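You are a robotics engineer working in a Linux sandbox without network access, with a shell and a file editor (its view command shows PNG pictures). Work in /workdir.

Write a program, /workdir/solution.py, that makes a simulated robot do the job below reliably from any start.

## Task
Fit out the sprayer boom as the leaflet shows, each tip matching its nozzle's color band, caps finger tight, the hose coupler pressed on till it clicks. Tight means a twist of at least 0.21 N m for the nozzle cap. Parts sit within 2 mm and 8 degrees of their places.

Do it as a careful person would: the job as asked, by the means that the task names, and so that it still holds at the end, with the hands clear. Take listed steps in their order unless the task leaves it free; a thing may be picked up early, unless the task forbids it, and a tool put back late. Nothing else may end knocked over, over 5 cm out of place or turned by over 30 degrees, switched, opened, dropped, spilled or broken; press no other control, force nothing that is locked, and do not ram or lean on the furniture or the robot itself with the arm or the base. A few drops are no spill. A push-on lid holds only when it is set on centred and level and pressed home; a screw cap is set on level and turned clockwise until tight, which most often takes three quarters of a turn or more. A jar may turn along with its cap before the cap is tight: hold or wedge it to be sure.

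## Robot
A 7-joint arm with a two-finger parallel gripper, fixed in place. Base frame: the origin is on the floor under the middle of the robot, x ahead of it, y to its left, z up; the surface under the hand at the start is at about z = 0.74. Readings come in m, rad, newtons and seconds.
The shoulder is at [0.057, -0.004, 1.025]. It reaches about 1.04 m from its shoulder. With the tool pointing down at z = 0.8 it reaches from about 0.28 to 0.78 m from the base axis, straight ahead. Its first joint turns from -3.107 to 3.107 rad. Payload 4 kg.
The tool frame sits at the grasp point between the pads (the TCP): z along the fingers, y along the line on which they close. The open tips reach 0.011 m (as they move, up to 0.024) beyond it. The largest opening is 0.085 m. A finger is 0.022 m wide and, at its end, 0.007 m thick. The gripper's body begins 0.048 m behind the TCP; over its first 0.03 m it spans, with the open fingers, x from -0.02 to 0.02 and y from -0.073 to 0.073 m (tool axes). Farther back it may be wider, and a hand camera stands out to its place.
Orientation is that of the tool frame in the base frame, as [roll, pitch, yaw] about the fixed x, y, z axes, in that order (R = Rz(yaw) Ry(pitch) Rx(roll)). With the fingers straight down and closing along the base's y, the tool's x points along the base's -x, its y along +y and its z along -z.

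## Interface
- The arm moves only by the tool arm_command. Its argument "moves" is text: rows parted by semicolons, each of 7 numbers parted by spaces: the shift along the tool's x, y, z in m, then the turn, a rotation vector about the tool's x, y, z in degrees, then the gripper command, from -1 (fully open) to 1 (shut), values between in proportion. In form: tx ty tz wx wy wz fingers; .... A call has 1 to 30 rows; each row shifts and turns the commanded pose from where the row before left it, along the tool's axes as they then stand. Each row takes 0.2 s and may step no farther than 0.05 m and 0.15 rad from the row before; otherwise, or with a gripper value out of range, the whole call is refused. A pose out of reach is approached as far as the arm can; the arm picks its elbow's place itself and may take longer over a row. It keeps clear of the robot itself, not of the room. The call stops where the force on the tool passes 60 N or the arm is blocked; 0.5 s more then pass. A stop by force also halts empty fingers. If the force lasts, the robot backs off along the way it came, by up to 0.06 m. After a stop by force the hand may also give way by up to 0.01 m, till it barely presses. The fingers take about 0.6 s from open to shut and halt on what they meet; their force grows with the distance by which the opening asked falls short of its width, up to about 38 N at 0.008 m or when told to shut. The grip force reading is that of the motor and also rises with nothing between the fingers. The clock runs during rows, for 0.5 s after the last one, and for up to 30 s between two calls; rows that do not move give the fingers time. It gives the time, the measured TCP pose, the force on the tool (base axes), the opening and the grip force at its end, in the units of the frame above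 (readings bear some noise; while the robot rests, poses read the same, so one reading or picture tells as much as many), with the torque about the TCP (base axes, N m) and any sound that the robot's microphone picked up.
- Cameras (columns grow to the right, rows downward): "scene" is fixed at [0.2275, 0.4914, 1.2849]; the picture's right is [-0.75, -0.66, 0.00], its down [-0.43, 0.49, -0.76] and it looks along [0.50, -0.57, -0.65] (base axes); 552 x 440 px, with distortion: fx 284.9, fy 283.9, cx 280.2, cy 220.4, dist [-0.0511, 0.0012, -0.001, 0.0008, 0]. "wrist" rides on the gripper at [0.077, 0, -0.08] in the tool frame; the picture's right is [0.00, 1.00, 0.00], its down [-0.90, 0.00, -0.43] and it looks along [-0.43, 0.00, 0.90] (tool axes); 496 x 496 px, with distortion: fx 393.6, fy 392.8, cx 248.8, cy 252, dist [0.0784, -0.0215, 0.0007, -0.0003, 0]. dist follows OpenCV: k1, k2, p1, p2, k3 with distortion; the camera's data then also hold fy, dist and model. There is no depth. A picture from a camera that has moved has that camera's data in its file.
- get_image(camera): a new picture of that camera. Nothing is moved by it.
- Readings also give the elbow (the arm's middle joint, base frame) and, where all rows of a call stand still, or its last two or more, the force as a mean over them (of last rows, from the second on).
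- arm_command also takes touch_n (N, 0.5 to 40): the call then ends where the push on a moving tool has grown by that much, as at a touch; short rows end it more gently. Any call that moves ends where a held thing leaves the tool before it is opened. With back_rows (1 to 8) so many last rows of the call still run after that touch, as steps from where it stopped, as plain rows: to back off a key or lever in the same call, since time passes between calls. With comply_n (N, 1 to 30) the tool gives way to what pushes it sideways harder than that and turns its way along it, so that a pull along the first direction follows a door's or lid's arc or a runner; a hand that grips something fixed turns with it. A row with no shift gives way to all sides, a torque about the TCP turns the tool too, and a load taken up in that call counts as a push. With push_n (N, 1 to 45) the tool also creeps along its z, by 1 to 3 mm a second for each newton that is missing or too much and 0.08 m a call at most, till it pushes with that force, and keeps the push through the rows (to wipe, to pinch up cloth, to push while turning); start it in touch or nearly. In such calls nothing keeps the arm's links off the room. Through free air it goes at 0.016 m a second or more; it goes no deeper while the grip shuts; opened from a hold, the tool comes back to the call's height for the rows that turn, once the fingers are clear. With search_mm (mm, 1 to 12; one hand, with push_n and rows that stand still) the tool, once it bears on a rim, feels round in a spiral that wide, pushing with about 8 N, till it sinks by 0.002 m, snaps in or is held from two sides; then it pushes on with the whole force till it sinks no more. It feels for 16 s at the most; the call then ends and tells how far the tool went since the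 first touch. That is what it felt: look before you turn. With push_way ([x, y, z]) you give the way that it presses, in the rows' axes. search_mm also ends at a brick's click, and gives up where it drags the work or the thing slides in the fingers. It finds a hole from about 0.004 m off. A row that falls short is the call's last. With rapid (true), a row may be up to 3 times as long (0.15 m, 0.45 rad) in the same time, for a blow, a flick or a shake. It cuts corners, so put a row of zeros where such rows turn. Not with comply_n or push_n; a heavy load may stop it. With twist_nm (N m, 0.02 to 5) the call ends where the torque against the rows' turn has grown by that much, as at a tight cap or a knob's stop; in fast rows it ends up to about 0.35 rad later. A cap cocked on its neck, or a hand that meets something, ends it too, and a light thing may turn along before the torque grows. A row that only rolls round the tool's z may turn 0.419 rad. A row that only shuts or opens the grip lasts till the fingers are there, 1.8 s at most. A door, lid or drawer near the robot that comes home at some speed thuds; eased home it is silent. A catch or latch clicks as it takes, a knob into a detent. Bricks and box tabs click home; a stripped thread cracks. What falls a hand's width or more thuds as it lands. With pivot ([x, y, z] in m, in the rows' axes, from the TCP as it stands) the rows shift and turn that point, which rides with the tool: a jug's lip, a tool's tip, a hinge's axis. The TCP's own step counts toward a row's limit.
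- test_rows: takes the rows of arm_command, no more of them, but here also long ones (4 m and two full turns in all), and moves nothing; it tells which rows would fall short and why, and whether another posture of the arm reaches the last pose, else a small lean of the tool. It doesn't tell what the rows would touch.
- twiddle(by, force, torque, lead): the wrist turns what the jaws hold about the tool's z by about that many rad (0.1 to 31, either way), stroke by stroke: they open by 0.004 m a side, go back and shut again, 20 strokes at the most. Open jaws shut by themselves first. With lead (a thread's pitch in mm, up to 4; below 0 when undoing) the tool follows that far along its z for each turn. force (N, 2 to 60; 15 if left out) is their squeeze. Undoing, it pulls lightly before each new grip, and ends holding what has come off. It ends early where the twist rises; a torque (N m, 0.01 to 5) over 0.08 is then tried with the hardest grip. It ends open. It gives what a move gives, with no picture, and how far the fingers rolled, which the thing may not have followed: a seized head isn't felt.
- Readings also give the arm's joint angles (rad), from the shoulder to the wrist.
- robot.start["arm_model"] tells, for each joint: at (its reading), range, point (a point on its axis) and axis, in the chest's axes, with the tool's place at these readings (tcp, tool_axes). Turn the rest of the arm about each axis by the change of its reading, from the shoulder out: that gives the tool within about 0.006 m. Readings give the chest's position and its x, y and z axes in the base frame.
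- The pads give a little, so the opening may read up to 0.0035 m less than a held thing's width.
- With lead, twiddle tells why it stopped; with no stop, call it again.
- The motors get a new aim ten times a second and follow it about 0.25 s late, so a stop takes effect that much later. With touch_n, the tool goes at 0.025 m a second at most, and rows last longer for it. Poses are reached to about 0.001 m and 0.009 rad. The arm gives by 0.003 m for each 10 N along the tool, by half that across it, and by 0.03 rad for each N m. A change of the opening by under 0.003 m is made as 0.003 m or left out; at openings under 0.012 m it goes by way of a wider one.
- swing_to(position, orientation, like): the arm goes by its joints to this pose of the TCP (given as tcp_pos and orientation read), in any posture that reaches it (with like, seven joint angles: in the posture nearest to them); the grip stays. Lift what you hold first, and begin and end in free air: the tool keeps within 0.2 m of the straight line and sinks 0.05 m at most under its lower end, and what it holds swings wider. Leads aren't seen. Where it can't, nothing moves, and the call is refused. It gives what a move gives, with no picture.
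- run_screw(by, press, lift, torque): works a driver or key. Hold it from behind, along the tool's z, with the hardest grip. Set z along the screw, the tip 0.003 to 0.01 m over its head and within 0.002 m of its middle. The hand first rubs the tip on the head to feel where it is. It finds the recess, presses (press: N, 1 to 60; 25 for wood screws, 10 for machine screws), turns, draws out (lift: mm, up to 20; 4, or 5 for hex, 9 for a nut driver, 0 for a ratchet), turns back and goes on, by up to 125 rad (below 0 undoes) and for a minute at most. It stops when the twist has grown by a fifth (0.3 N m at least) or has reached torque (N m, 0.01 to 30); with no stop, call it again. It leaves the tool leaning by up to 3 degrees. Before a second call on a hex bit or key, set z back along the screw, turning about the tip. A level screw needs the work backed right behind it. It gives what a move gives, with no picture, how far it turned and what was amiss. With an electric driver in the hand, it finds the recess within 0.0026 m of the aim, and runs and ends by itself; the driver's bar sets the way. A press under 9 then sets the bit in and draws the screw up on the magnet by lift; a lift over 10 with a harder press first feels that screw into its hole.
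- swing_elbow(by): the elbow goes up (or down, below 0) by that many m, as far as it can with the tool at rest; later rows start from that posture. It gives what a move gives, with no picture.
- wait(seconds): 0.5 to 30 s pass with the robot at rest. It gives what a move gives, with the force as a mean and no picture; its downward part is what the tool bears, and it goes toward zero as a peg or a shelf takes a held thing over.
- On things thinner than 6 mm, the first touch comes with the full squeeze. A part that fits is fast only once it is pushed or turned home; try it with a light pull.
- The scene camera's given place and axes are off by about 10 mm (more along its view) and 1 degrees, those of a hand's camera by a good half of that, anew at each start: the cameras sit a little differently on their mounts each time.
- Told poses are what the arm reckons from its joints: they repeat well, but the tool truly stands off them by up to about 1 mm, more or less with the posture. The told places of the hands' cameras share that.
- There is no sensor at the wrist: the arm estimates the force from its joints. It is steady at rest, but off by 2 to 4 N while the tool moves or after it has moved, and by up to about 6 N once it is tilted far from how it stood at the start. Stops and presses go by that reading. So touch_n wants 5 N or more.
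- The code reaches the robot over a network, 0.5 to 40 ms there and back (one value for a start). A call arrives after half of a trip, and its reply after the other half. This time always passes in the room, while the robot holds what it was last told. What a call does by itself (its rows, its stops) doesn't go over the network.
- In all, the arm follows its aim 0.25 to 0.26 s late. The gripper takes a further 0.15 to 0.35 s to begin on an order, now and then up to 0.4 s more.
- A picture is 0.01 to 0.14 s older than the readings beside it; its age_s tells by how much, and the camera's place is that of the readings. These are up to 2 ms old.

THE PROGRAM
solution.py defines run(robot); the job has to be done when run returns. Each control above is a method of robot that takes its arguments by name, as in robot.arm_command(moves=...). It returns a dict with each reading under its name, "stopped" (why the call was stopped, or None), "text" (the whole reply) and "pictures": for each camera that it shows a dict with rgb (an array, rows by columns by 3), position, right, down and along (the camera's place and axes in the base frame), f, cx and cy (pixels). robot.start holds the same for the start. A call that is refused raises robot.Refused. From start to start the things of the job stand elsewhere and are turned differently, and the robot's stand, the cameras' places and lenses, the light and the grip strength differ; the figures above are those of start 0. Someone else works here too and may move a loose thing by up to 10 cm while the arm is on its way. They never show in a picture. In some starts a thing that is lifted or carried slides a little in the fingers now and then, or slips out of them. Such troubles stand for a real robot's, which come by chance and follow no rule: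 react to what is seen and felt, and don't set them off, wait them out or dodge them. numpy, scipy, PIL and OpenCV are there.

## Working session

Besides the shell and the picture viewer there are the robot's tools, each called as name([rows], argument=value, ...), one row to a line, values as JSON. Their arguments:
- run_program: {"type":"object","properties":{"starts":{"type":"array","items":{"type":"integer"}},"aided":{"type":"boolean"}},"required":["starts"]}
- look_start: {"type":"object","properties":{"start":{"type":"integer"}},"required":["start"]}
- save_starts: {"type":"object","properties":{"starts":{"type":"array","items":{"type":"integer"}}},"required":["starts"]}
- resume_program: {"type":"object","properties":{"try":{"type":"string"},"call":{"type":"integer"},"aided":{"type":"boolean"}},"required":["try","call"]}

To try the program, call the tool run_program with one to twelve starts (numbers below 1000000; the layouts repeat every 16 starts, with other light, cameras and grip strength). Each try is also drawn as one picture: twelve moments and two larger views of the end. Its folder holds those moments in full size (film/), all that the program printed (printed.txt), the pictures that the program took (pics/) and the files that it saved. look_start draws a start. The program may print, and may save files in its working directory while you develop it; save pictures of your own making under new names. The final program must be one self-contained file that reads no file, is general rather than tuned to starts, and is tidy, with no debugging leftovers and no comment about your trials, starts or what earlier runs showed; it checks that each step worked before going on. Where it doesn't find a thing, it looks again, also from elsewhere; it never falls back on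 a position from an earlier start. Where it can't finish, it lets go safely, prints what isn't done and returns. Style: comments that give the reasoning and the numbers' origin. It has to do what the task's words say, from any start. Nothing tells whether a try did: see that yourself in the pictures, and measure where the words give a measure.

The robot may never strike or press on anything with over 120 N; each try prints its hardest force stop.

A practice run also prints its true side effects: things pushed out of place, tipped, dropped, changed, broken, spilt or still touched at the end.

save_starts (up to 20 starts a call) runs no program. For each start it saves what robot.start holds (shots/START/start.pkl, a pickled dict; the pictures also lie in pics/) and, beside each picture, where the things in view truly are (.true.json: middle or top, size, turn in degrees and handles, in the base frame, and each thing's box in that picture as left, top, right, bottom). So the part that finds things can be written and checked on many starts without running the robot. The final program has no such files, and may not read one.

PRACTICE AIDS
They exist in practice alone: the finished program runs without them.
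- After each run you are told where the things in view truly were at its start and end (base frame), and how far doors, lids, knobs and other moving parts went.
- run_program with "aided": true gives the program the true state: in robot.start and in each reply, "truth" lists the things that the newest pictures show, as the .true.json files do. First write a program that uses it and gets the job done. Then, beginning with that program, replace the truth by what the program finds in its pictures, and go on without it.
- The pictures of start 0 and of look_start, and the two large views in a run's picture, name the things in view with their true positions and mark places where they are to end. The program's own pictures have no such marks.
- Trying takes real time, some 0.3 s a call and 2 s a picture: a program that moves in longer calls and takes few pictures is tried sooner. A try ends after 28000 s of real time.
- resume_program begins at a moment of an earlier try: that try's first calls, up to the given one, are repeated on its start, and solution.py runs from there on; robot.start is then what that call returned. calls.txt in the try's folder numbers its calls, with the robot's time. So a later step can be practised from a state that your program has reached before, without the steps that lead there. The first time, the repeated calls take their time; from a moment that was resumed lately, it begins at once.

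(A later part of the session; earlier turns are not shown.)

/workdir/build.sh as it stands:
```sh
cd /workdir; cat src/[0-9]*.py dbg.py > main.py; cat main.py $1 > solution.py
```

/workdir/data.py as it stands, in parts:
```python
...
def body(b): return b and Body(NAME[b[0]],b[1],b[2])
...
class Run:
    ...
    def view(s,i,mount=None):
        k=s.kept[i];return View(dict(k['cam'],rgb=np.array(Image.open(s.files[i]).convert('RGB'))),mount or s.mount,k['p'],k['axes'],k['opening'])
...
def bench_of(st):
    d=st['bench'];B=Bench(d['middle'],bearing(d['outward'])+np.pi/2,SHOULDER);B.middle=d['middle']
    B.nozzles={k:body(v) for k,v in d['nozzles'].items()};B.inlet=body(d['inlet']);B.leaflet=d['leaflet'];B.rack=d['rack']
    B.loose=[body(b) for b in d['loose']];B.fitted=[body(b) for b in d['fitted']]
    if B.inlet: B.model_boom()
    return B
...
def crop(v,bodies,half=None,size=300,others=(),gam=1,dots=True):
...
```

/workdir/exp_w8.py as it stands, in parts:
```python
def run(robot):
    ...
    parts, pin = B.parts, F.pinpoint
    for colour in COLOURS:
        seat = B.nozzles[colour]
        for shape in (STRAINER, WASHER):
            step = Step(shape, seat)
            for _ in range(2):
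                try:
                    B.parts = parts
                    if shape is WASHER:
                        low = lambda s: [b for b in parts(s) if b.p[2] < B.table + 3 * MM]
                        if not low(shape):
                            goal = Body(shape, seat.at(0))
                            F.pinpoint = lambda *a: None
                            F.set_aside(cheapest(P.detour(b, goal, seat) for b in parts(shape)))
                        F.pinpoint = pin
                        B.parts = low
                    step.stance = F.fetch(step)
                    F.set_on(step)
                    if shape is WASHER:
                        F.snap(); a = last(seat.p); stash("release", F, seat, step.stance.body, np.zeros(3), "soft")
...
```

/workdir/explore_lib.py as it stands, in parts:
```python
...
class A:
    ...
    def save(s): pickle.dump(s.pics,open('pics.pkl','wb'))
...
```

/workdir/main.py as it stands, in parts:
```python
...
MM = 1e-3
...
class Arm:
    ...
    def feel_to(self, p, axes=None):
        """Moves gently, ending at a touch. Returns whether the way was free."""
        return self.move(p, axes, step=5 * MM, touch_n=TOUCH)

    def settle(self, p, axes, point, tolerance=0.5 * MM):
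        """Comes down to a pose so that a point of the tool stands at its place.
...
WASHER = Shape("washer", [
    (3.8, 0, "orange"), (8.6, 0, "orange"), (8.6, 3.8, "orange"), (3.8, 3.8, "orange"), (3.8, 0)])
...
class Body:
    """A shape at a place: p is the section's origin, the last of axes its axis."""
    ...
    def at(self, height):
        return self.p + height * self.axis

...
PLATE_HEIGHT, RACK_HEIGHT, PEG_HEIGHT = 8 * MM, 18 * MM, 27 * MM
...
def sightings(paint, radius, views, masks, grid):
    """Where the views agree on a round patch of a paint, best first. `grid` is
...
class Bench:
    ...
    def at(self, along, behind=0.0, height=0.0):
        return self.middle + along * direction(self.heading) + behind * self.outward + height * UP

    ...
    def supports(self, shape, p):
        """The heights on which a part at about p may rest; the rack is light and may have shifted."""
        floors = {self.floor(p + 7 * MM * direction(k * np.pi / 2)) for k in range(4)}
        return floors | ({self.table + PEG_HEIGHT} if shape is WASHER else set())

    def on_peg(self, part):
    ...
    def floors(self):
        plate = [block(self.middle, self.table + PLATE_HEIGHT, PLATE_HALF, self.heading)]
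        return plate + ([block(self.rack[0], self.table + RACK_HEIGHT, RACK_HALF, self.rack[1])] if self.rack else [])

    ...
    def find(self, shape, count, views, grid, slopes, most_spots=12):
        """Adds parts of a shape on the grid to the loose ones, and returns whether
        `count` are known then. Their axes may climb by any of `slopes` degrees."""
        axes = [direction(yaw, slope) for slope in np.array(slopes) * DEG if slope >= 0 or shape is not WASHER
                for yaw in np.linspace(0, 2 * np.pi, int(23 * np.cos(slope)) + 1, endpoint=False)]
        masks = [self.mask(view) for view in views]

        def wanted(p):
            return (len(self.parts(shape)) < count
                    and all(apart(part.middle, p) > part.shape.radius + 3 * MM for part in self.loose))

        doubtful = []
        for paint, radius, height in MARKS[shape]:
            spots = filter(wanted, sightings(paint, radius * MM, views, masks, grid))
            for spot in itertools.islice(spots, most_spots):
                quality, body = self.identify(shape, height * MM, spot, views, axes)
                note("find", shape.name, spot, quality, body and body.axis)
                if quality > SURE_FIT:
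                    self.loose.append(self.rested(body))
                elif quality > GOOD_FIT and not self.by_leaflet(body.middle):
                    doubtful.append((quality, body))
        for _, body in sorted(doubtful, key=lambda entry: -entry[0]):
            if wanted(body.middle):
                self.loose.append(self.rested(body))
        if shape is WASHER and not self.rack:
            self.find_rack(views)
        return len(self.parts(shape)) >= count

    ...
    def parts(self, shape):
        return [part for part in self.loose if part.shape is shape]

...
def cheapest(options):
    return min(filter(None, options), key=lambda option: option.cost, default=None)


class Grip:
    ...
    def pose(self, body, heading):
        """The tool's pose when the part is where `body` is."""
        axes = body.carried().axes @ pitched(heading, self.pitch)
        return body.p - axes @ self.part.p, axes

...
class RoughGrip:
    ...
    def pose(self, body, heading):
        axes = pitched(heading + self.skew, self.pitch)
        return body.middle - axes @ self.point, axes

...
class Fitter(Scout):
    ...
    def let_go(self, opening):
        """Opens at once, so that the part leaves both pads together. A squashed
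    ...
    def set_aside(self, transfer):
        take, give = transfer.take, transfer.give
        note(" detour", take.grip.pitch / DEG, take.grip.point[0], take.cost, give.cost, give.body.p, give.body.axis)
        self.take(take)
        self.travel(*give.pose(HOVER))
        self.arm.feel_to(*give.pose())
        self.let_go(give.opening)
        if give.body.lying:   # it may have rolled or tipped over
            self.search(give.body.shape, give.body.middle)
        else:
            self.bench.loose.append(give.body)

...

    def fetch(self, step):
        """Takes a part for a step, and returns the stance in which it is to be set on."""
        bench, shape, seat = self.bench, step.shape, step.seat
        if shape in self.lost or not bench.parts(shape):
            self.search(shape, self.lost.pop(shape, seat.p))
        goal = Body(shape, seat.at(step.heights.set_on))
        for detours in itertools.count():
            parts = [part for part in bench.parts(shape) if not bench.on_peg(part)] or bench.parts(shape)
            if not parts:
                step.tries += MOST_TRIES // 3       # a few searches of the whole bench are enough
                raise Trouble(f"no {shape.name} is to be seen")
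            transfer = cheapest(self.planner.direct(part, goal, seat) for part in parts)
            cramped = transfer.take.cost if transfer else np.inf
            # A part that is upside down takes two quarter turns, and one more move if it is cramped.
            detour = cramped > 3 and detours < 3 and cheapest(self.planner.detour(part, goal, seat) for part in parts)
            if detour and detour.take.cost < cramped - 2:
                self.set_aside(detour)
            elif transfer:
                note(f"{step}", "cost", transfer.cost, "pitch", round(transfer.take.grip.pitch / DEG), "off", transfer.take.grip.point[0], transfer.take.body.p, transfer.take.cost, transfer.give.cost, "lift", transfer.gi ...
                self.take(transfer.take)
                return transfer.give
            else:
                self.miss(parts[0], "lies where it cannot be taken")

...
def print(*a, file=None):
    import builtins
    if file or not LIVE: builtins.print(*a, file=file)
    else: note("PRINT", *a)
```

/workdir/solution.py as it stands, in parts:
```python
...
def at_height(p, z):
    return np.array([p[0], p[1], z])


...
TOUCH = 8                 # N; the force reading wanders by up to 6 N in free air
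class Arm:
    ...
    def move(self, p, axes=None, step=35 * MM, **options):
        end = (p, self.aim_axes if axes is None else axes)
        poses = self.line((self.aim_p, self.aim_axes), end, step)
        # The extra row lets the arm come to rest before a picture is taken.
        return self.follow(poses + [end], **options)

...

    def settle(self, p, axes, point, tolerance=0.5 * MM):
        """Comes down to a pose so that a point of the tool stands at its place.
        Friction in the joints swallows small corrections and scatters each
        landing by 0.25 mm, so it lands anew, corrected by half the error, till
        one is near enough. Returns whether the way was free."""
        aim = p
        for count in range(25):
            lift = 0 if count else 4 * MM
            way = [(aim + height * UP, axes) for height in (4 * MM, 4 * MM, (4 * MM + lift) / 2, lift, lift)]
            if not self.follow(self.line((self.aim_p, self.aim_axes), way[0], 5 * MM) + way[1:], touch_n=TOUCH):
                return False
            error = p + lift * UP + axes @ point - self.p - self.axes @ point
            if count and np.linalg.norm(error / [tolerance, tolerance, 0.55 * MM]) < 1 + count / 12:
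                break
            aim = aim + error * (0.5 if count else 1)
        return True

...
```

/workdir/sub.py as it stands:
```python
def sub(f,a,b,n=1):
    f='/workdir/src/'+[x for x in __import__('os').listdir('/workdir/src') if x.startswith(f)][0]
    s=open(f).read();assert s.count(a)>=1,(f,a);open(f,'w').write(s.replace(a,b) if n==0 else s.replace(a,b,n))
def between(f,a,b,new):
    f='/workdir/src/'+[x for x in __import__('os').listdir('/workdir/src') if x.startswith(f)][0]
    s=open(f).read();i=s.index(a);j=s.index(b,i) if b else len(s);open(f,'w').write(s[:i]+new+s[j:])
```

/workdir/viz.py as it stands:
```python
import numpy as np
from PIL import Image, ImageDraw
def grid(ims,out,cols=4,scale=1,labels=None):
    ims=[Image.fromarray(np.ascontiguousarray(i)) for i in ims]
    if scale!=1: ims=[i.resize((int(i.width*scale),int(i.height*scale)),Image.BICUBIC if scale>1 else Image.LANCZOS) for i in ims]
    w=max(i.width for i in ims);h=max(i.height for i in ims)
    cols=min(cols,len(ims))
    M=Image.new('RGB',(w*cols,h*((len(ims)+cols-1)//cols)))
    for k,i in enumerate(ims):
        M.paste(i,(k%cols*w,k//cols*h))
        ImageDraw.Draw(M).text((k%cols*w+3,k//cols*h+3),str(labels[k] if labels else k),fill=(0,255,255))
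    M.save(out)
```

```bash
cd /workdir && python - <<'E'
from sub import *
sub('50','''        return floors | ({self.table + PEG_HEIGHT} if shape is WASHER else set())
''','''        if shape is WASHER:
            floors.add(self.inlet.p[2] if np.linalg.norm(p - self.inlet.p) < 10 * MM else self.table + PEG_HEIGHT)
        return floors
''')
sub('50','''            spots = filter(wanted, sightings(paint, radius * MM, views, masks, grid))
            for spot in itertools.islice(spots, most_spots):
''','''            on_inlet = [self.inlet.at(height * MM)] if shape is WASHER else []
            spots = filter(wanted, [*on_inlet, *sightings(paint, radius * MM, views, masks, grid)])
            for spot in itertools.islice(spots, most_spots):
''')
sub('70','''    def fetch(self, step):
''','''    def unpeg(self):
        """Its peg keeps a washer from giving way to the pads, and out of so stiff a
        grip it may spring away. So it is laid on the inlet, whose narrow top
        leaves its edge free, to be taken anew."""
        bench, washers = self.bench, self.bench.parts(WASHER)
        if all(map(bench.on_peg, washers)):
            rest = Body(WASHER, bench.inlet.at(0.3 * MM))
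            transfer = cheapest(self.planner.transfer(washer, [rest], bench.inlet) for washer in washers)
            if transfer:
                self.set_aside(transfer)

    def fetch(self, step):
''')
sub('70','''        goal = Body(shape, seat.at(step.heights.set_on))
''','''        if shape is WASHER:
            self.unpeg()
        goal = Body(shape, seat.at(step.heights.set_on))
''')
sub('70','''        self.arm.feel_to(*give.pose())
        self.let_go(give.opening)
''','''        self.arm.settle(*give.pose(), give.grip.point)
        self.let_go(give.opening)
''')
E
grep -n "feel_to" src/*; sleep 400; cat t55.out
```

```text
src/20_arm.py:125:    def feel_to(self, p, axes=None):
src/70_job.py:140:            arm.feel_to(at_height(arm.aim_p, self.bench.table))
Counter({'D': 45, 'det65': 13, 'det30': 7, 'NONE': 5, 'det0': 3, 'det90': 1})
det0 5 026/12 [-21, -198, 1] t180 r406 lf-302 23s
NONE 13 027/10 [-57, -211, -1] t0 r335 lf-325 36s
det0 30 057/662 [-1, -171, 8] t90 r457 lf-288 29s
NONE 49 062/713 [-70, 127, 1] t0 r674 lf-17 57s
NONE 57 062/719 [-195, 46, 1] t0 r680 lf-57 62s
NONE 59 062/720 [185, -47, 8] t90 r567 lf- 41s
NONE 65 066/1012 [166, -9, 11] t14 r708 lf-136 38s
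det0 68 066/1018 [118, -84, 8] t90 r522 lf-204 30s
```

```bash
cd /workdir && python - <<'E'
from sub import *
sub('70','''            rest = Body(WASHER, bench.inlet.at(0.3 * MM))
''','''            rest = Body(WASHER, bench.inlet.p)
''')
sub('70','self.arm.settle(*give.pose(), give.grip.point)','self.arm.settle(*give.pose(0.3 * MM), give.grip.point)       # so that it is not let go under pressure')
sub('70','arm.feel_to(at_height(arm.aim_p, self.bench.table))','arm.move(at_height(arm.aim_p, self.bench.table), step=5 * MM, touch_n=TOUCH)')
between('20','    def feel_to','    def settle','')
E
sh build.sh; python -m py_compile solution.py
```

```text
(no output)
```

run_program(starts=[816,817,818,819,820,821,822,823,824,825,826,827])

```text
start 816: the program ran to its end; ended at 1220 s after 542 calls; force stops 0; side effects: none; picture: runs/080_start816/film.png
truly, at the start (base frame, m): nozzle strainer middle [0.416, 0.317, 0.756], turned -97.0 degrees; sealing washer middle [0.514, 0.279, 0.769], turned -94.0 degrees; red spray tip middle [0.446, 0.166, 0.748], turned 163.0 degrees; nozzle strainer middle [0.505, 0.018, 0.756], turned -42.0 degrees; sealing washer middle [0.511, 0.24, 0.769], turned -94.0 degrees; yellow spray tip middle [0.466, 0.094, 0.748], turned -65.0 degrees; nozzle strainer middle [0.5, 0.455, 0.756], turned -38.0 degrees; sealing washer middle [0.509, 0.2, 0.769], turned -94.0 degrees; blue spray tip middle [0.518, 0.076, 0.748], turned 118.0 degrees; nozzle cap middle [0.423, -0.03, 0.748], turned -149.0 degrees; nozzle cap middle [0.336, 0.036, 0.748], turned 30.0 degrees; nozzle cap middle [0.364, -0.036, 0.748], turned -162.0 degrees; hose coupler middle [0.402, 0.051, 0.755], turned -171.0 degrees; nozzle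 rack middle [0.515, 0.299, 0.756], turned -94.0 degrees
truly, at the end (base frame, m): red spray tip middle [0.59, 0.29, 0.834], turned 157.0 degrees; yellow spray tip middle [0.59, 0.1, 0.834], turned -100.0 degrees; blue spray tip middle [0.59, -0.09, 0.834], turned 31.0 degrees; nozzle cap middle [0.59, -0.09, 0.824], turned 155.0 degrees; nozzle cap middle [0.59, 0.1, 0.824], turned 5.0 degrees; nozzle cap middle [0.59, 0.29, 0.824], turned 167.0 degrees; hose coupler middle [0.59, 0.005, 0.821], turned 117.0 degrees; leaflet middle [0.768, 0.02, 0.873], turned -82.0 degrees; nozzle rack middle [0.515, 0.299, 0.756], turned -94.0 degrees

start 817: the program ran to its end; ended at 1190 s after 517 calls; force stops 0; side effects: none; picture: runs/080_start817/film.png
truly, at the start (base frame, m): nozzle strainer middle [0.495, -0.494, 0.756], turned 14.0 degrees; nozzle cap middle [0.4, -0.48, 0.748], turned 161.0 degrees; nozzle cap middle [0.01, -0.566, 0.748], turned -151.0 degrees; nozzle cap middle [0.148, -0.5, 0.748], turned -55.0 degrees; hose coupler middle [0.239, -0.611, 0.755], turned 27.0 degrees; nozzle rack middle [0.422, -0.554, 0.756], turned 178.0 degrees
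truly, at the end (base frame, m): red spray tip middle [0.44, -0.69, 0.834], turned 54.0 degrees; yellow spray tip middle [0.25, -0.69, 0.834], turned 11.0 degrees; blue spray tip middle [0.06, -0.69, 0.834], turned -100.0 degrees; nozzle cap middle [0.44, -0.69, 0.824], turned 81.0 degrees; nozzle cap middle [0.25, -0.69, 0.824], turned 151.0 degrees; nozzle cap middle [0.06, -0.69, 0.824], turned -113.0 degrees; hose coupler middle [0.155, -0.69, 0.821], turned 38.0 degrees; nozzle rack middle [0.422, -0.554, 0.756], turned 178.0 degrees; leaflet middle [0.333, -0.897, 0.873], turned 177.0 degrees

start 818: the program ran to its end; ended at 1166 s after 508 calls; force stops 0; side effects: none; picture: runs/080_start818/film.png
truly, at the start (base frame, m): nozzle strainer middle [0.478, 0.26, 0.756], turned -36.0 degrees; sealing washer middle [0.611, 0.322, 0.769], turned -107.0 degrees; red spray tip middle [0.52, -0.082, 0.748], turned -172.0 degrees; nozzle strainer middle [0.557, 0.162, 0.756], turned -33.0 degrees; sealing washer middle [0.599, 0.284, 0.769], turned -107.0 degrees; yellow spray tip middle [0.61, -0.038, 0.748], turned -82.0 degrees; nozzle strainer middle [0.493, 0.329, 0.756], turned -11.0 degrees; sealing washer middle [0.587, 0.246, 0.769], turned -107.0 degrees; blue spray tip middle [0.553, -0.133, 0.748], turned -134.0 degrees; nozzle cap middle [0.488, -0.181, 0.748], turned -136.0 degrees; nozzle cap middle [0.484, 0.114, 0.748], turned 13.0 degrees; nozzle cap middle [0.693, -0.207, 0.748], turned 24.0 degrees; hose coupler middle [0.641, 0.108, 0.755], turned 66.0 degrees; bump knob middle [0.51, -0.47, 0.751], turned -90.0 degrees; wound spool middle [0.6, -0.55, 0.765], turned -90.0 degrees
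truly, at the end (base frame, m): red spray tip middle [0.69, 0.29, 0.834], turned -147.0 degrees; yellow spray tip middle [0.69, 0.1, 0.834], turned -91.0 degrees; blue spray tip middle [0.69, -0.09, 0.834], turned -130.0 degrees; nozzle cap middle [0.69, -0.09, 0.824], turned -173.0 degrees; nozzle cap middle [0.69, 0.29, 0.824], turned -47.0 degrees; nozzle cap middle [0.69, 0.1, 0.824], turned -19.0 degrees; hose coupler middle [0.69, 0.005, 0.821], turned 135.0 degrees; leaflet middle [0.915, 0.055, 0.873], turned -92.0 degrees; nozzle rack middle [0.617, 0.341, 0.756], turned -108.0 degrees

start 819: the program ran to its end; ended at 1247 s after 557 calls; force stops 0; side effects: none; picture: runs/080_start819/film.png
truly, at the start (base frame, m): nozzle strainer middle [0.719, 0.443, 0.756], turned 19.0 degrees; sealing washer middle [0.646, 0.339, 0.769], turned -96.0 degrees; red spray tip middle [0.634, 0.133, 0.748], turned -163.0 degrees; nozzle strainer middle [0.626, 0.2, 0.756], turned 107.0 degrees; sealing washer middle [0.642, 0.299, 0.769], turned -96.0 degrees; yellow spray tip middle [0.517, 0.254, 0.748], turned 151.0 degrees; nozzle strainer middle [0.543, 0.419, 0.756], turned 114.0 degrees; sealing washer middle [0.638, 0.259, 0.769], turned -96.0 degrees; blue spray tip middle [0.537, 0.012, 0.748], turned -98.0 degrees; nozzle cap middle [0.581, 0.066, 0.748], turned 178.0 degrees; nozzle cap middle [0.554, -0.097, 0.748], turned -163.0 degrees; nozzle cap middle [0.579, 0.13, 0.748], turned -128.0 degrees; hose coupler middle [0.65, -0.162, 0.755], turned 173.0 degrees
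truly, at the end (base frame, m): red spray tip middle [0.74, 0.341, 0.834], turned -159.0 degrees; yellow spray tip middle [0.74, 0.15, 0.834], turned 125.0 degrees; blue spray tip middle [0.74, -0.04, 0.834], turned -106.0 degrees; nozzle cap middle [0.74, 0.15, 0.824], turned 90.0 degrees; nozzle cap middle [0.74, 0.34, 0.824], turned 138.0 degrees; nozzle cap middle [0.74, -0.04, 0.824], turned 147.0 degrees; hose coupler middle [0.74, 0.055, 0.821], turned 129.0 degrees; nozzle rack middle [0.648, 0.358, 0.756], turned -96.0 degrees; leaflet middle [0.964, 0.158, 0.873], turned -82.0 degrees

start 820: the program ran to its end; ended at 1233 s after 543 calls; force stops 0; side effects: none; picture: runs/080_start820/film.png
truly, at the start (base frame, m): nozzle strainer middle [0.554, 0.267, 0.756], turned -104.0 degrees; sealing washer middle [0.642, 0.169, 0.769], turned -82.0 degrees; red spray tip middle [0.558, -0.131, 0.748], turned 177.0 degrees; nozzle strainer middle [0.536, 0.229, 0.756], turned 52.0 degrees; sealing washer middle [0.648, 0.129, 0.769], turned -82.0 degrees; yellow spray tip middle [0.552, 0.0, 0.748], turned -42.0 degrees; nozzle strainer middle [0.71, 0.013, 0.764], turned 9.0 degrees; sealing washer middle [0.654, 0.09, 0.769], turned -82.0 degrees; blue spray tip middle [0.501, -0.28, 0.748], turned 148.0 degrees; nozzle cap middle [0.567, -0.255, 0.748], turned 9.0 degrees; nozzle cap middle [0.601, -0.055, 0.748], turned 6.0 degrees; nozzle cap middle [0.661, -0.047, 0.748], turned 116.0 degrees; hose coupler middle [0.581, -0.195, 0.755], turned 155.0 degrees; nozzle rack middle [0.639, 0.188, 0.756], turned -82.0 degrees
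truly, at the end (base frame, m): red spray tip middle [0.74, 0.24, 0.834], turned -154.0 degrees; yellow spray tip middle [0.74, 0.05, 0.834], turned -42.0 degrees; blue spray tip middle [0.74, -0.14, 0.834], turned 162.0 degrees; nozzle cap middle [0.74, 0.05, 0.824], turned 41.0 degrees; nozzle cap middle [0.74, 0.24, 0.824], turned -35.0 degrees; nozzle cap middle [0.74, -0.14, 0.824], turned 47.0 degrees; hose coupler middle [0.74, -0.045, 0.821], turned 135.0 degrees; nozzle rack middle [0.639, 0.188, 0.756], turned -82.0 degrees; leaflet middle [0.987, 0.111, 0.873], turned -79.0 degrees

start 821: the program ran to its end; ended at 1154 s after 506 calls; force stops 0; side effects: none; picture: runs/080_start821/film.png
truly, at the start (base frame, m): nozzle strainer middle [0.627, 0.032, 0.756], turned -167.0 degrees; sealing washer middle [0.566, 0.215, 0.769], turned -92.0 degrees; nozzle strainer middle [0.481, 0.289, 0.756], turned 90.0 degrees; sealing washer middle [0.565, 0.175, 0.769], turned -92.0 degrees; yellow spray tip middle [0.625, 0.096, 0.748], turned 45.0 degrees; nozzle strainer middle [0.444, 0.196, 0.756], turned 19.0 degrees; sealing washer middle [0.563, 0.135, 0.769], turned -92.0 degrees; blue spray tip middle [0.455, 0.124, 0.748], turned -82.0 degrees; nozzle cap middle [0.47, -0.093, 0.748], turned -145.0 degrees; nozzle cap middle [0.636, 0.182, 0.748], turned 141.0 degrees; nozzle cap middle [0.602, -0.201, 0.748], turned 79.0 degrees; hose coupler middle [0.552, 0.007, 0.755], turned -136.0 degrees; nozzle rack middle [0.567, 0.235, 0.756], turned -92.0 degrees
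truly, at the end (base frame, m): red spray tip middle [0.69, 0.24, 0.834], turned -121.0 degrees; yellow spray tip middle [0.691, 0.05, 0.834], turned 33.0 degrees; blue spray tip middle [0.691, -0.14, 0.834], turned -123.0 degrees; nozzle cap middle [0.69, 0.24, 0.824], turned -173.0 degrees; nozzle cap middle [0.69, 0.05, 0.824], turned 105.0 degrees; nozzle cap middle [0.69, -0.14, 0.824], turned 35.0 degrees; hose coupler middle [0.69, -0.045, 0.821], turned 109.0 degrees; nozzle rack middle [0.567, 0.235, 0.756], turned -92.0 degrees; leaflet middle [0.926, 0.062, 0.873], turned -79.0 degrees

start 822: the program ran to its end; ended at 1580 s after 579 calls; force stops 0; side effects: none; picture: runs/080_start822/film.png
truly, at the start (base frame, m): nozzle strainer middle [0.556, 0.541, 0.756], turned -102.0 degrees; sealing washer middle [0.522, 0.34, 0.769], turned -82.0 degrees; red spray tip middle [0.501, 0.111, 0.748], turned -137.0 degrees; nozzle strainer middle [0.404, 0.277, 0.756], turned 123.0 degrees; sealing washer middle [0.528, 0.301, 0.769], turned -82.0 degrees; yellow spray tip middle [0.398, 0.073, 0.748], turned 98.0 degrees; nozzle strainer middle [0.449, 0.257, 0.756], turned 102.0 degrees; sealing washer middle [0.533, 0.261, 0.769], turned -82.0 degrees; blue spray tip middle [0.447, 0.078, 0.748], turned 65.0 degrees; nozzle cap middle [0.594, -0.116, 0.748], turned -117.0 degrees; nozzle cap middle [0.416, -0.007, 0.748], turned 25.0 degrees; nozzle cap middle [0.463, 0.175, 0.748], turned -114.0 degrees; hose coupler middle [0.491, -0.086, 0.755], turned 43.0 degrees; nozzle rack middle [0.52, 0.36, 0.756], turned -82.0 degrees
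truly, at the end (base frame, m): nozzle strainer middle [0.64, 0.2, 0.806], turned -121.0 degrees; red spray tip middle [0.64, 0.39, 0.834], turned -130.0 degrees; sealing washer middle [0.528, 0.301, 0.769], turned -82.0 degrees; yellow spray tip middle [0.398, 0.073, 0.748], turned 98.0 degrees; nozzle strainer middle [0.64, 0.01, 0.806], turned 82.0 degrees; sealing washer middle [0.677, -0.043, 0.747], turned 42.0 degrees; blue spray tip middle [0.447, 0.078, 0.748], turned 65.0 degrees; nozzle cap middle [0.594, -0.116, 0.748], turned -117.0 degrees; nozzle cap middle [0.416, -0.007, 0.748], turned 25.0 degrees; nozzle cap middle [0.64, 0.39, 0.824], turned -173.0 degrees; hose coupler middle [0.491, -0.086, 0.755], turned 43.0 degrees; nozzle rack middle [0.52, 0.36, 0.756], turned -82.0 degrees; leaflet middle [0.845, 0.126, 0.873], turned -105.0 degrees

start 823: the program ran to its end; ended at 1459 s after 641 calls; force stops 0; side effects: none; picture: runs/080_start823/film.png
truly, at the start (base frame, m): nozzle strainer middle [0.6, 0.328, 0.756], turned -162.0 degrees; sealing washer middle [0.511, 0.223, 0.769], turned -72.0 degrees; red spray tip middle [0.544, -0.158, 0.748], turned -126.0 degrees; nozzle strainer middle [0.716, 0.445, 0.756], turned -130.0 degrees; sealing washer middle [0.524, 0.185, 0.769], turned -72.0 degrees; yellow spray tip middle [0.51, -0.03, 0.748], turned 10.0 degrees; nozzle strainer middle [0.599, 0.431, 0.756], turned 176.0 degrees; blue spray tip middle [0.506, 0.011, 0.748], turned -99.0 degrees; nozzle cap middle [0.607, 0.093, 0.748], turned 122.0 degrees; nozzle cap middle [0.551, 0.016, 0.748], turned -10.0 degrees; nozzle cap middle [0.594, -0.073, 0.748], turned 75.0 degrees; hose coupler middle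 [0.49, -0.085, 0.755], turned 98.0 degrees; nozzle rack middle [0.505, 0.242, 0.756], turned -72.0 degrees
truly, at the end (base frame, m): red spray tip middle [0.691, 0.34, 0.834], turned -85.0 degrees; yellow spray tip middle [0.69, 0.15, 0.834], turned -26.0 degrees; blue spray tip middle [0.69, -0.04, 0.834], turned -69.0 degrees; nozzle cap middle [0.69, 0.15, 0.824], turned 74.0 degrees; nozzle cap middle [0.69, 0.34, 0.824], turned -57.0 degrees; nozzle cap middle [0.69, -0.04, 0.824], turned 15.0 degrees; hose coupler middle [0.69, 0.055, 0.821], turned 126.0 degrees; nozzle rack middle [0.506, 0.242, 0.756], turned -72.0 degrees; leaflet middle [0.875, 0.23, 0.873], turned -94.0 degrees

start 824: the program ran to its end; ended at 1294 s after 546 calls; force stops 0; side effects: none; picture: runs/080_start824/film.png
truly, at the start (base frame, m): nozzle strainer middle [0.598, 0.331, 0.756], turned 125.0 degrees; red spray tip middle [0.435, -0.009, 0.748], turned -44.0 degrees; nozzle strainer middle [0.434, 0.406, 0.756], turned -22.0 degrees; yellow spray tip middle [0.461, 0.207, 0.748], turned 108.0 degrees; nozzle strainer middle [0.61, 0.252, 0.764], turned -30.0 degrees; nozzle cap middle [0.547, -0.002, 0.748], turned -1.0 degrees; nozzle cap middle [0.457, 0.278, 0.748], turned -133.0 degrees; nozzle cap middle [0.502, -0.08, 0.748], turned -128.0 degrees; hose coupler middle [0.544, 0.104, 0.755], turned -131.0 degrees
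truly, at the end (base frame, m): red spray tip middle [0.64, 0.44, 0.834], turned -35.0 degrees; yellow spray tip middle [0.64, 0.25, 0.834], turned 94.0 degrees; blue spray tip middle [0.64, 0.06, 0.834], turned -3.0 degrees; nozzle cap middle [0.64, 0.25, 0.824], turned -24.0 degrees; nozzle cap middle [0.64, 0.44, 0.824], turned 150.0 degrees; nozzle cap middle [0.64, 0.06, 0.824], turned 178.0 degrees; hose coupler middle [0.64, 0.155, 0.821], turned 105.0 degrees; nozzle rack middle [0.52, 0.42, 0.756], turned -90.0 degrees; leaflet middle [0.863, 0.255, 0.873], turned -83.0 degrees

start 825: the program ran to its end; ended at 1228 s after 536 calls; force stops 0; side effects: none; picture: runs/080_start825/film.png
truly, at the start (base frame, m): nozzle strainer middle [0.523, 0.491, 0.756], turned 141.0 degrees; sealing washer middle [0.464, 0.361, 0.769], turned -89.0 degrees; red spray tip middle [0.362, 0.079, 0.748], turned -131.0 degrees; nozzle strainer middle [0.489, 0.137, 0.756], turned -76.0 degrees; sealing washer middle [0.465, 0.321, 0.769], turned -89.0 degrees; yellow spray tip middle [0.525, 0.353, 0.748], turned 170.0 degrees; nozzle strainer middle [0.388, 0.451, 0.756], turned 52.0 degrees; sealing washer middle [0.465, 0.281, 0.769], turned -89.0 degrees; blue spray tip middle [0.659, 0.232, 0.748], turned -44.0 degrees; nozzle cap middle [0.448, 0.089, 0.748], turned -68.0 degrees; nozzle cap middle [0.458, 0.001, 0.748], turned -31.0 degrees; nozzle cap middle [0.379, 0.002, 0.748], turned 90.0 degrees; hose coupler middle [0.356, 0.317, 0.755], turned -95.0 degrees; nozzle rack middle [0.464, 0.381, 0.756], turned -89.0 degrees
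truly, at the end (base frame, m): red spray tip middle [0.59, 0.39, 0.834], turned -118.0 degrees; yellow spray tip middle [0.591, 0.2, 0.834], turned 15.0 degrees; blue spray tip middle [0.591, 0.01, 0.834], turned -99.0 degrees; nozzle cap middle [0.59, 0.39, 0.824], turned -118.0 degrees; nozzle cap middle [0.59, 0.2, 0.824], turned -56.0 degrees; nozzle cap middle [0.59, 0.01, 0.824], turned 18.0 degrees; hose coupler middle [0.59, 0.105, 0.821], turned 136.0 degrees; nozzle rack middle [0.464, 0.381, 0.756], turned -89.0 degrees; leaflet middle [0.827, 0.112, 0.873], turned -97.0 degrees

start 826: the program ran to its end; ended at 1320 s after 571 calls; force stops 0; side effects: none; picture: runs/080_start826/film.png
truly, at the start (base frame, m): nozzle strainer middle [0.671, 0.412, 0.756], turned 72.0 degrees; red spray tip middle [0.356, -0.052, 0.748], turned 98.0 degrees; nozzle strainer middle [0.352, 0.254, 0.756], turned -26.0 degrees; yellow spray tip middle [0.487, 0.076, 0.748], turned 158.0 degrees; nozzle strainer middle [0.373, 0.194, 0.756], turned 74.0 degrees; sealing washer middle [0.483, 0.172, 0.769], turned -85.0 degrees; blue spray tip middle [0.534, 0.339, 0.748], turned 167.0 degrees; nozzle cap middle [0.36, 0.06, 0.748], turned -177.0 degrees; nozzle cap middle [0.613, -0.147, 0.748], turned -142.0 degrees; nozzle cap middle [0.436, -0.164, 0.748], turned 144.0 degrees; hose coupler middle [0.488, -0.025, 0.755], turned 36.0 degrees
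truly, at the end (base frame, m): red spray tip middle [0.589, 0.34, 0.834], turned 131.0 degrees; yellow spray tip middle [0.59, 0.15, 0.834], turned 147.0 degrees; blue spray tip middle [0.59, -0.04, 0.834], turned -19.0 degrees; nozzle cap middle [0.59, -0.04, 0.824], turned 86.0 degrees; nozzle cap middle [0.59, 0.15, 0.824], turned 167.0 degrees; nozzle cap middle [0.59, 0.34, 0.824], turned 138.0 degrees; hose coupler middle [0.59, 0.055, 0.821], turned 121.0 degrees; nozzle rack middle [0.474, 0.271, 0.756], turned -85.0 degrees; leaflet middle [0.809, 0.271, 0.873], turned -92.0 degrees

start 827: the program ran to its end; ended at 1372 s after 608 calls; force stops 0; side effects: none; picture: runs/080_start827/film.png
truly, at the start (base frame, m): nozzle strainer middle [0.5, 0.398, 0.756], turned -43.0 degrees; yellow spray tip middle [0.554, -0.004, 0.748], turned 151.0 degrees; nozzle strainer middle [0.654, 0.139, 0.756], turned -46.0 degrees; blue spray tip middle [0.535, 0.062, 0.748], turned 131.0 degrees; nozzle cap middle [0.671, -0.053, 0.748], turned -167.0 degrees; nozzle cap middle [0.527, 0.307, 0.748], turned 45.0 degrees; nozzle cap middle [0.511, 0.127, 0.748], turned 122.0 degrees; hose coupler middle [0.637, 0.196, 0.755], turned -95.0 degrees; bump knob middle [0.56, -0.37, 0.751], turned -90.0 degrees
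truly, at the end (base frame, m): red spray tip middle [0.74, 0.391, 0.834], turned 31.0 degrees; yellow spray tip middle [0.74, 0.2, 0.834], turned 155.0 degrees; blue spray tip middle [0.74, 0.01, 0.834], turned 114.0 degrees; nozzle cap middle [0.74, 0.2, 0.824], turned 111.0 degrees; nozzle cap middle [0.74, 0.01, 0.824], turned -75.0 degrees; nozzle cap middle [0.74, 0.39, 0.824], turned 66.0 degrees; hose coupler middle [0.74, 0.105, 0.821], turned 173.0 degrees; nozzle rack middle [0.63, 0.387, 0.756], turned -87.0 degrees; leaflet middle [0.958, 0.203, 0.873], turned -107.0 degrees
```

```bash
cd /workdir; cat > tr.sh <<'E'
for d in $(ls runs | grep ^$1); do echo -n "${d#*start}: "; grep -E "^TROUBLE|^PRINT (Giv|The)" runs/$d/log.txt | sed -E 's/^TROUBLE (the )?/!/; s/is not where it was seen/moved/; s/Not done.*//; s/lies where it cannot be taken/NOGRIP/; s/is not between the pads/pads/; s/has slid in the fingers/slid/; s/no .* is to be seen/UNSEEN/; s/is not [io]n (its|the) .*/notin/; s/stood askew/askew/; s/did not go onto its seat/noseat/; s/met something.*/met/; s/a move ended early.*left the.*/dropped/; s/PRINT The boom.*/DONE/' | uniq -c | sed -E 's/^ *1 //; s/^ *([0-9]+) /\1x/' | tr '\n' ' ' | cut -c1-600; echo; done | grep .
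E
sh tr.sh 080; grep -n -A32 "the strainer on the yellow" runs/080_start822/log.txt | tail -26 | cut -c1-200
```

```text
816: DONE 
817: DONE 
818: DONE 
819: DONE 
820: DONE 
821: !dropped DONE 
822: !nudged !washer notin 9x!washer NOGRIP PRINT Giving up, since the washer NOGRIP.  
823: !strainer pads !nudged !washer notin DONE 
824: !strainer did not come up DONE 
825: DONE 
826: !cap moved DONE 
827: !coupler moved DONE 
97-  set True [0.2405 0.1454 0.0171] [-0.1  1.7  2.2]
98-  sits 38 1 1.000 [0.2688 0.0021 0.    ]
99- detour -0.000 0.000 0.052 0.000 [0.6398 0.1049 0.815 ] [0. 0. 1.]
100-  relocate 39 washer 0.873 [0.263  0.2503 0.    ]
101-   settle 2 [-0.0835  0.035  -0.282 ]
102-  opening 17.200 15.500 [-0.0135 -0.0974  0.2816]
103-   settle 1 [-0.1642  0.2588  0.032 ]
104-the washer on the blue nozzle cost 0.617 pitch 0 off 0.000 [0.6398 0.1049 0.815 ] 0.298 0.319 lift 0.800 slope 90
105-  relocate 40 washer 0.855 [ 0.2208 -0.1207  0.    ]
106-   settle 3 [-0.1605 -0.3428 -0.2496]
107-  opening 13.200 20.900 [-0.2288  0.3081  0.2487]
108-  held 0.892 [ 0.0074 -0.0074 -0.    ]
109-  relocate 41 blue nozzle 0.811 [-0.0123 -0.0066  0.    ]
110-   settle 6 [ 0.1338 -0.0402 -0.1547]
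111-  set True [-0.1287  0.04    0.7543] [0.1 0.8 1.3]
112-  sits 42 1 0.000 [0. 0. 0.]
113-  sits 45 3 0.000 [0. 0. 0.]
114-   settle 2 [ 0.0964  0.2372 -0.4774]
115-   settle 2 [-0.2089  0.0238  0.3232]
116-TROUBLE nudged
117-  sits 48 3 0.000 [0. 0. 0.]
118-   settle 2 [ 0.0115 -0.5028  0.2452]
119-  fish 0.000
120-TROUBLE the washer is not on its seat
121-PRINT Trying again, since the washer is not on its seat.
122-find washer [0.6398 0.1049 0.817 ] 0.000 None
```

```bash
cd /workdir && for d in $(ls runs | grep ^080); do echo -n "${d#*start}: "; awk '/^the washer/{w=1; for(i=1;i<=NF;i++){if($i=="pitch")printf " | p%s",$(i+1); if($i=="off")printf " o%.0f",$(i+1)*1000; if($i=="lift")printf " l%.1f",$(i+1)}} /^the [^w]/{w=0} w&&/opening/{printf " op%.1f",$2} w&&/held/{printf " h%.2f",$2} w&&/sits/{printf " s%.2f",$4}' runs/$d/log.txt; echo; done
```

```text
816:  | p0 o0 l0.8 op13.2 h0.87 s0.91 | p0 o0 l0.8 op13.2 h1.00 s0.86 op17.2 | p0 o0 l0.8 op12.8 h0.97 s0.90
817:  | p-25 o-5 l3.1 op13.3 h0.98 s0.76 | p-5 o0 l1.3 op13.3 h1.00 s0.93 op17.3 | p-10 o0 l1.7 op13.3 h0.97 s0.80
818:  | p-5 o0 l1.3 op12.3 h0.95 s0.94 | p0 o0 l0.8 op12.7 h0.68 s0.93 op17.2 | p0 o0 l0.8 op12.3 h0.76 s0.93
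819:  | p-15 o0 l2.1 op12.9 h1.00 s0.86 | p-5 o0 l1.3 op12.9 h1.00 s0.93 op16.8 | p-5 o5 l1.2 op12.9 h0.95 s0.89
820:  | p-10 o0 l1.7 op12.7 h0.95 s0.80 | p-5 o0 l1.3 op12.7 h1.00 s0.84 op17.0 | p-5 o0 l1.3 op12.7 h0.95 s0.94
821:  | p-5 o0 l1.3 op12.9 h0.97 s0.84 | p0 o0 l0.8 op12.5 h0.90 s0.86 op17.5 | p0 o0 l0.8 op12.9 h0.89 s0.85
822:  | p-5 o5 l1.2 op12.9 h0.90 s0.74 | p0 o0 l0.8 op13.2 h0.89 s0.00 s0.00 s0.00
823:  | p-10 o0 l1.7 op12.4 h0.76 s0.81 | p0 o0 l0.8 op12.4 h0.71 s0.00 s0.00 s0.00 | p0 o-7 l0.8 op12.4 h0.59 s0.81 op16.7 | p0 o0 l0.8 op12.4 h0.73 s0.82
824:  | p-10 o5 l1.6 op13.2 h0.97 s0.90 | p0 o0 l0.8 op12.9 h1.00 s0.87 op17.5 | p0 o0 l0.8 op13.2 h1.00 s0.82
825:  | p0 o0 l0.8 op12.3 h0.97 s0.76 | p0 o0 l0.8 op12.3 h0.97 s0.83 op17.2 | p0 o0 l0.8 op12.3 h1.00 s0.77
826:  | p0 o0 l0.8 op12.4 h0.92 s0.81 | p0 o0 l0.8 op12.4 h0.71 s0.86 op17.3 | p0 o0 l0.8 op12.4 h0.60 s0.83
827:  | p-25 o-5 l3.1 op12.3 h0.85 s0.72 | p-5 o0 l1.3 op12.3 h0.68 s0.86 op17.1 | p-10 o0 l1.7 op12.3 h0.78 s0.85
```

```bash
cd /workdir && grep -E "sits .* 1 0.000" runs/080_start823/log.txt; grep "^find washer" runs/080_start823/log.txt | tail -2;  grep "^find washer" runs/080_start822/log.txt | tail -2; cat > t57.py <<'E'
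from data import *
ims=[]
for n in ('080_start822','080_start823'):
    r=Run(n);i=int([l for l in open(r.dir+'/log.txt') if 'sits' in l and ' 1 0.000' in l][0].split()[1]);B=bench_of(r.kept[i]);s=B.nozzles['blue']
    w=Body(WASHER,s.p)
    ims+=[crop(r.view(i),[w],18*MM,250,dots=False,gam=.7),crop(r.view(i+2),[w],18*MM,250,dots=False,gam=.7)]
    f=[s for s in r.stash if s['tag']=='found' and s['more'][0][0]=='washer'][0];w=body(f['more'][0]);print(w.middle*1000,w.axis)
    ims+=[crop(r.view(f['n']-k),[w],50*MM,250,dots=False) for k in (1,3)]
Image.fromarray(np.vstack([np.hstack(ims[:4]),np.hstack(ims[4:])])).save('v/a.png')
E
python t57.py
```

```text
  sits 52 1 0.000 [0. 0. 0.]
find washer [0.6889 0.0549 0.8159] 0.000 None
find washer [ 0.7155 -0.099   0.7451] 0.933 [0. 0. 1.]
find washer [0.6398 0.1049 0.817 ] 0.000 None
find washer [ 0.678  -0.0423  0.7462] 0.980 [ 0.2535 -0.6499  0.7165]
[676.9  -43.24 747.56] [ 0.25 -0.65  0.72]
[714.28 -99.48 740.96] [0. 0. 1.]
```

View /workdir/v/a.png

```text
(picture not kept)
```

```bash
cd /workdir && cat > t58.py <<'E'
from data import *
for n in ('080_start822','080_start823'):
    r=Run(n);i=int([l for l in open(r.dir+'/log.txt') if 'sits' in l and ' 1 0.000' in l][0].split()[1]);a,b=r.kept[i-1]['t'],r.kept[i]['t']
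    print(n,[' '.join(l.split()[:2]) for l in open(r.dir+'/calls.txt') if a-.1<=float(l.split()[1])<=b+.1])
E
python t58.py; cat > solution.py <<'E'
import numpy as np
def run(robot):
    p0=np.array(robot.start["tcp_pos"])
    def look(tag):
        r=robot.get_image(camera="wrist")
        print(tag,round(r["opening"]*1e3,1),[(t["name"][-6:],(np.array(t["centre"])*1e3).round().astype(int).tolist(),t.get("tilt"),t.get("yaw")) for t in r.get("truth") or [] if ("washer" in t["name"] or "strainer" in t["name"]) and np.linalg.norm((t["centre"]-p0)[:2])<.09])
    look("start")
    for w in (11.7,14.9,18.1,29.5):
        g=1-2*w/85; r=robot.arm_command(moves=f"0 0 0 0 0 0 {g:.4f}; 0 0 0 0 0 0 {g:.4f}"); look((w,r["finger_force"],r.get("heard")))
E
```

```text
080_start822 ['263 559.4', '264 559.5', '265 562.9', '266 564.4', '267 566.0', '268 567.5', '269 569.0', '270 570.6', '271 572.1', '272 573.6', '273 575.0', '274 576.5', '275 577.8', '276 579.5', '277 581.3', '278 581.3']
080_start823 ['286 653.9', '287 653.9', '288 657.4', '289 658.9', '290 660.4', '291 661.9', '292 663.4', '293 665.0', '294 666.5', '295 668.0', '296 669.5', '297 671.0', '298 672.5', '299 673.4', '300 674.8', '301 676.1', '302 677.9', '303 679.6', '304 679.6']
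```

resume_program(try="080_start822", call=271, aided=true)

```text
start 822: the program crashed; ended at 572 s after 1 calls; force stops 0; side effects: sb seal2 is still touched; picture: runs/081_start822/film.png
truly, at the start (base frame, m): nozzle strainer middle [0.556, 0.541, 0.756], turned -102.0 degrees; sealing washer middle [0.522, 0.34, 0.769], turned -82.0 degrees; red spray tip middle [0.501, 0.111, 0.748], turned -137.0 degrees; nozzle strainer middle [0.404, 0.277, 0.756], turned 123.0 degrees; sealing washer middle [0.528, 0.301, 0.769], turned -82.0 degrees; yellow spray tip middle [0.398, 0.073, 0.748], turned 98.0 degrees; nozzle strainer middle [0.449, 0.257, 0.756], turned 102.0 degrees; sealing washer middle [0.533, 0.261, 0.769], turned -82.0 degrees; blue spray tip middle [0.447, 0.078, 0.748], turned 65.0 degrees; nozzle cap middle [0.594, -0.116, 0.748], turned -117.0 degrees; nozzle cap middle [0.416, -0.007, 0.748], turned 25.0 degrees; nozzle cap middle [0.463, 0.175, 0.748], turned -114.0 degrees; hose coupler middle [0.491, -0.086, 0.755], turned 43.0 degrees; nozzle rack middle [0.52, 0.36, 0.756], turned -82.0 degrees
truly, at the end (base frame, m): nozzle strainer middle [0.64, 0.2, 0.806], turned -121.0 degrees; red spray tip middle [0.64, 0.39, 0.834], turned -130.0 degrees; sealing washer middle [0.528, 0.301, 0.769], turned -82.0 degrees; yellow spray tip middle [0.398, 0.073, 0.748], turned 98.0 degrees; nozzle strainer middle [0.641, 0.01, 0.806], turned 100.0 degrees; sealing washer middle [0.64, 0.01, 0.831], turned -108.0 degrees; blue spray tip middle [0.447, 0.078, 0.748], turned 65.0 degrees; nozzle cap middle [0.594, -0.116, 0.748], turned -117.0 degrees; nozzle cap middle [0.416, -0.007, 0.748], turned 25.0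 degrees; nozzle cap middle [0.64, 0.39, 0.824], turned -173.0 degrees; hose coupler middle [0.491, -0.086, 0.755], turned 43.0 degrees; leaflet middle [0.845, 0.126, 0.873], turned -105.0 degrees; nozzle rack middle [0.52, 0.36, 0.756], turned -82.0 degrees; bump knob middle [0.46, -0.37, 0.751], turned -90.0 degrees
Traceback (most recent call last):
  File "solution.py", line 7, in run
    look("start")
    ~~~~^^^^^^^^^
  File "solution.py", line 6, in look
    print(tag,round(r["opening"]*1e3,1),[(t["name"][-6:],(np.array(t["centre"])*1e3).round().astype(int).tolist(),t.get("tilt"),t.get("yaw")) for t in r.get("truth") or [] if ("washer" in t["name"] or "strainer" in t["name"]) and np.linalg.norm((t["centre"]-p0)[:2])<.09])
                    ~^^^^^^^^^^^
KeyError: 'opening'
```

resume_program(try="080_start823", call=297, aided=true)

```text
start 823: the program crashed; ended at 671 s after 1 calls; force stops 0; side effects: sb seal1 is still touched; picture: runs/082_start823/film.png
truly, at the start (base frame, m): nozzle strainer middle [0.6, 0.328, 0.756], turned -162.0 degrees; sealing washer middle [0.511, 0.223, 0.769], turned -72.0 degrees; red spray tip middle [0.544, -0.158, 0.748], turned -126.0 degrees; nozzle strainer middle [0.716, 0.445, 0.756], turned -130.0 degrees; sealing washer middle [0.524, 0.185, 0.769], turned -72.0 degrees; yellow spray tip middle [0.51, -0.03, 0.748], turned 10.0 degrees; nozzle strainer middle [0.599, 0.431, 0.756], turned 176.0 degrees; blue spray tip middle [0.506, 0.011, 0.748], turned -99.0 degrees; nozzle cap middle [0.607, 0.093, 0.748], turned 122.0 degrees; nozzle cap middle [0.551, 0.016, 0.748], turned -10.0 degrees; nozzle cap middle [0.594, -0.073, 0.748], turned 75.0 degrees; hose coupler middle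 [0.49, -0.085, 0.755], turned 98.0 degrees; nozzle rack middle [0.505, 0.242, 0.756], turned -72.0 degrees
truly, at the end (base frame, m): sealing washer middle [0.69, -0.04, 0.831], turned -109.0 degrees; yellow spray tip middle [0.51, -0.03, 0.748], turned 10.0 degrees; nozzle strainer middle [0.691, -0.04, 0.806], turned 132.0 degrees; blue spray tip middle [0.506, 0.011, 0.748], turned -99.0 degrees; nozzle cap middle [0.607, 0.093, 0.748], turned 122.0 degrees; nozzle cap middle [0.69, 0.34, 0.824], turned -57.0 degrees; nozzle cap middle [0.594, -0.073, 0.748], turned 75.0 degrees; hose coupler middle [0.49, -0.085, 0.755], turned 98.0 degrees; leaflet middle [0.875, 0.23, 0.873], turned -94.0 degrees; nozzle rack middle [0.506, 0.242, 0.756], turned -72.0 degrees; bump knob middle [0.51, -0.42, 0.751], turned -90.0 degrees
Traceback (most recent call last):
  File "solution.py", line 7, in run
    look("start")
    ~~~~^^^^^^^^^
  File "solution.py", line 6, in look
    print(tag,round(r["opening"]*1e3,1),[(t["name"][-6:],(np.array(t["centre"])*1e3).round().astype(int).tolist(),t.get("tilt"),t.get("yaw")) for t in r.get("truth") or [] if ("washer" in t["name"] or "strainer" in t["name"]) and np.linalg.norm((t["centre"]-p0)[:2])<.09])
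                    ~^^^^^^^^^^^
KeyError: 'opening'
```

```bash
cd /workdir && sed -i 's/round(r\["opening"\]\*1e3,1),//; s/look((w,r/look((w,r["opening"],r/' solution.py; cp solution.py exp_r2.txt
```

```text
(no output)
```

resume_program(try="080_start822", call=271, aided=true)

```text
start 822: the program ran to its end; ended at 578 s after 9 calls; force stops 0; side effects: none; picture: runs/083_start822/film.png
truly, at the start (base frame, m): nozzle strainer middle [0.556, 0.541, 0.756], turned -102.0 degrees; sealing washer middle [0.522, 0.34, 0.769], turned -82.0 degrees; red spray tip middle [0.501, 0.111, 0.748], turned -137.0 degrees; nozzle strainer middle [0.404, 0.277, 0.756], turned 123.0 degrees; sealing washer middle [0.528, 0.301, 0.769], turned -82.0 degrees; yellow spray tip middle [0.398, 0.073, 0.748], turned 98.0 degrees; nozzle strainer middle [0.449, 0.257, 0.756], turned 102.0 degrees; sealing washer middle [0.533, 0.261, 0.769], turned -82.0 degrees; blue spray tip middle [0.447, 0.078, 0.748], turned 65.0 degrees; nozzle cap middle [0.594, -0.116, 0.748], turned -117.0 degrees; nozzle cap middle [0.416, -0.007, 0.748], turned 25.0 degrees; nozzle cap middle [0.463, 0.175, 0.748], turned -114.0 degrees; hose coupler middle [0.491, -0.086, 0.755], turned 43.0 degrees; nozzle rack middle [0.52, 0.36, 0.756], turned -82.0 degrees
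truly, at the end (base frame, m): nozzle strainer middle [0.64, 0.2, 0.806], turned -121.0 degrees; red spray tip middle [0.64, 0.39, 0.834], turned -130.0 degrees; sealing washer middle [0.528, 0.301, 0.769], turned -82.0 degrees; yellow spray tip middle [0.398, 0.073, 0.748], turned 98.0 degrees; nozzle strainer middle [0.641, 0.01, 0.806], turned 99.0 degrees; sealing washer middle [0.64, 0.01, 0.824], turned -103.0 degrees; blue spray tip middle [0.447, 0.078, 0.748], turned 65.0 degrees; nozzle cap middle [0.594, -0.116, 0.748], turned -117.0 degrees; nozzle cap middle [0.416, -0.007, 0.748], turned 25.0 degrees; nozzle cap middle [0.64, 0.39, 0.824], turned -173.0 degrees; hose coupler middle [0.491, -0.086, 0.755], turned 43.0 degrees; leaflet middle [0.845, 0.126, 0.873], turned -105.0 degrees; nozzle rack middle [0.52, 0.36, 0.756], turned -82.0 degrees; bump knob middle [0.46, -0.37, 0.751], turned -90.0 degrees
start [('rainer', [641, 10, 806], 0, 100.0), ('washer', [640, 10, 831], 3, -108.0)]
(11.7, 0.0145, 10.3, None) [('rainer', [641, 10, 806], 0, 100.0), ('washer', [640, 10, 831], 2, -108.0)]
(14.9, 0.0152, 0.1, None) [('rainer', [641, 10, 806], 0, 99.0), ('washer', [640, 10, 824], 0, -103.0)]
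(18.1, 0.0185, 0.0, None) [('rainer', [641, 10, 806], 0, 99.0), ('washer', [640, 10, 824], 0, -103.0)]
(29.5, 0.029, 0.1, None) [('rainer', [641, 10, 806], 0, 99.0), ('washer', [640, 10, 824], 0, -103.0)]
```

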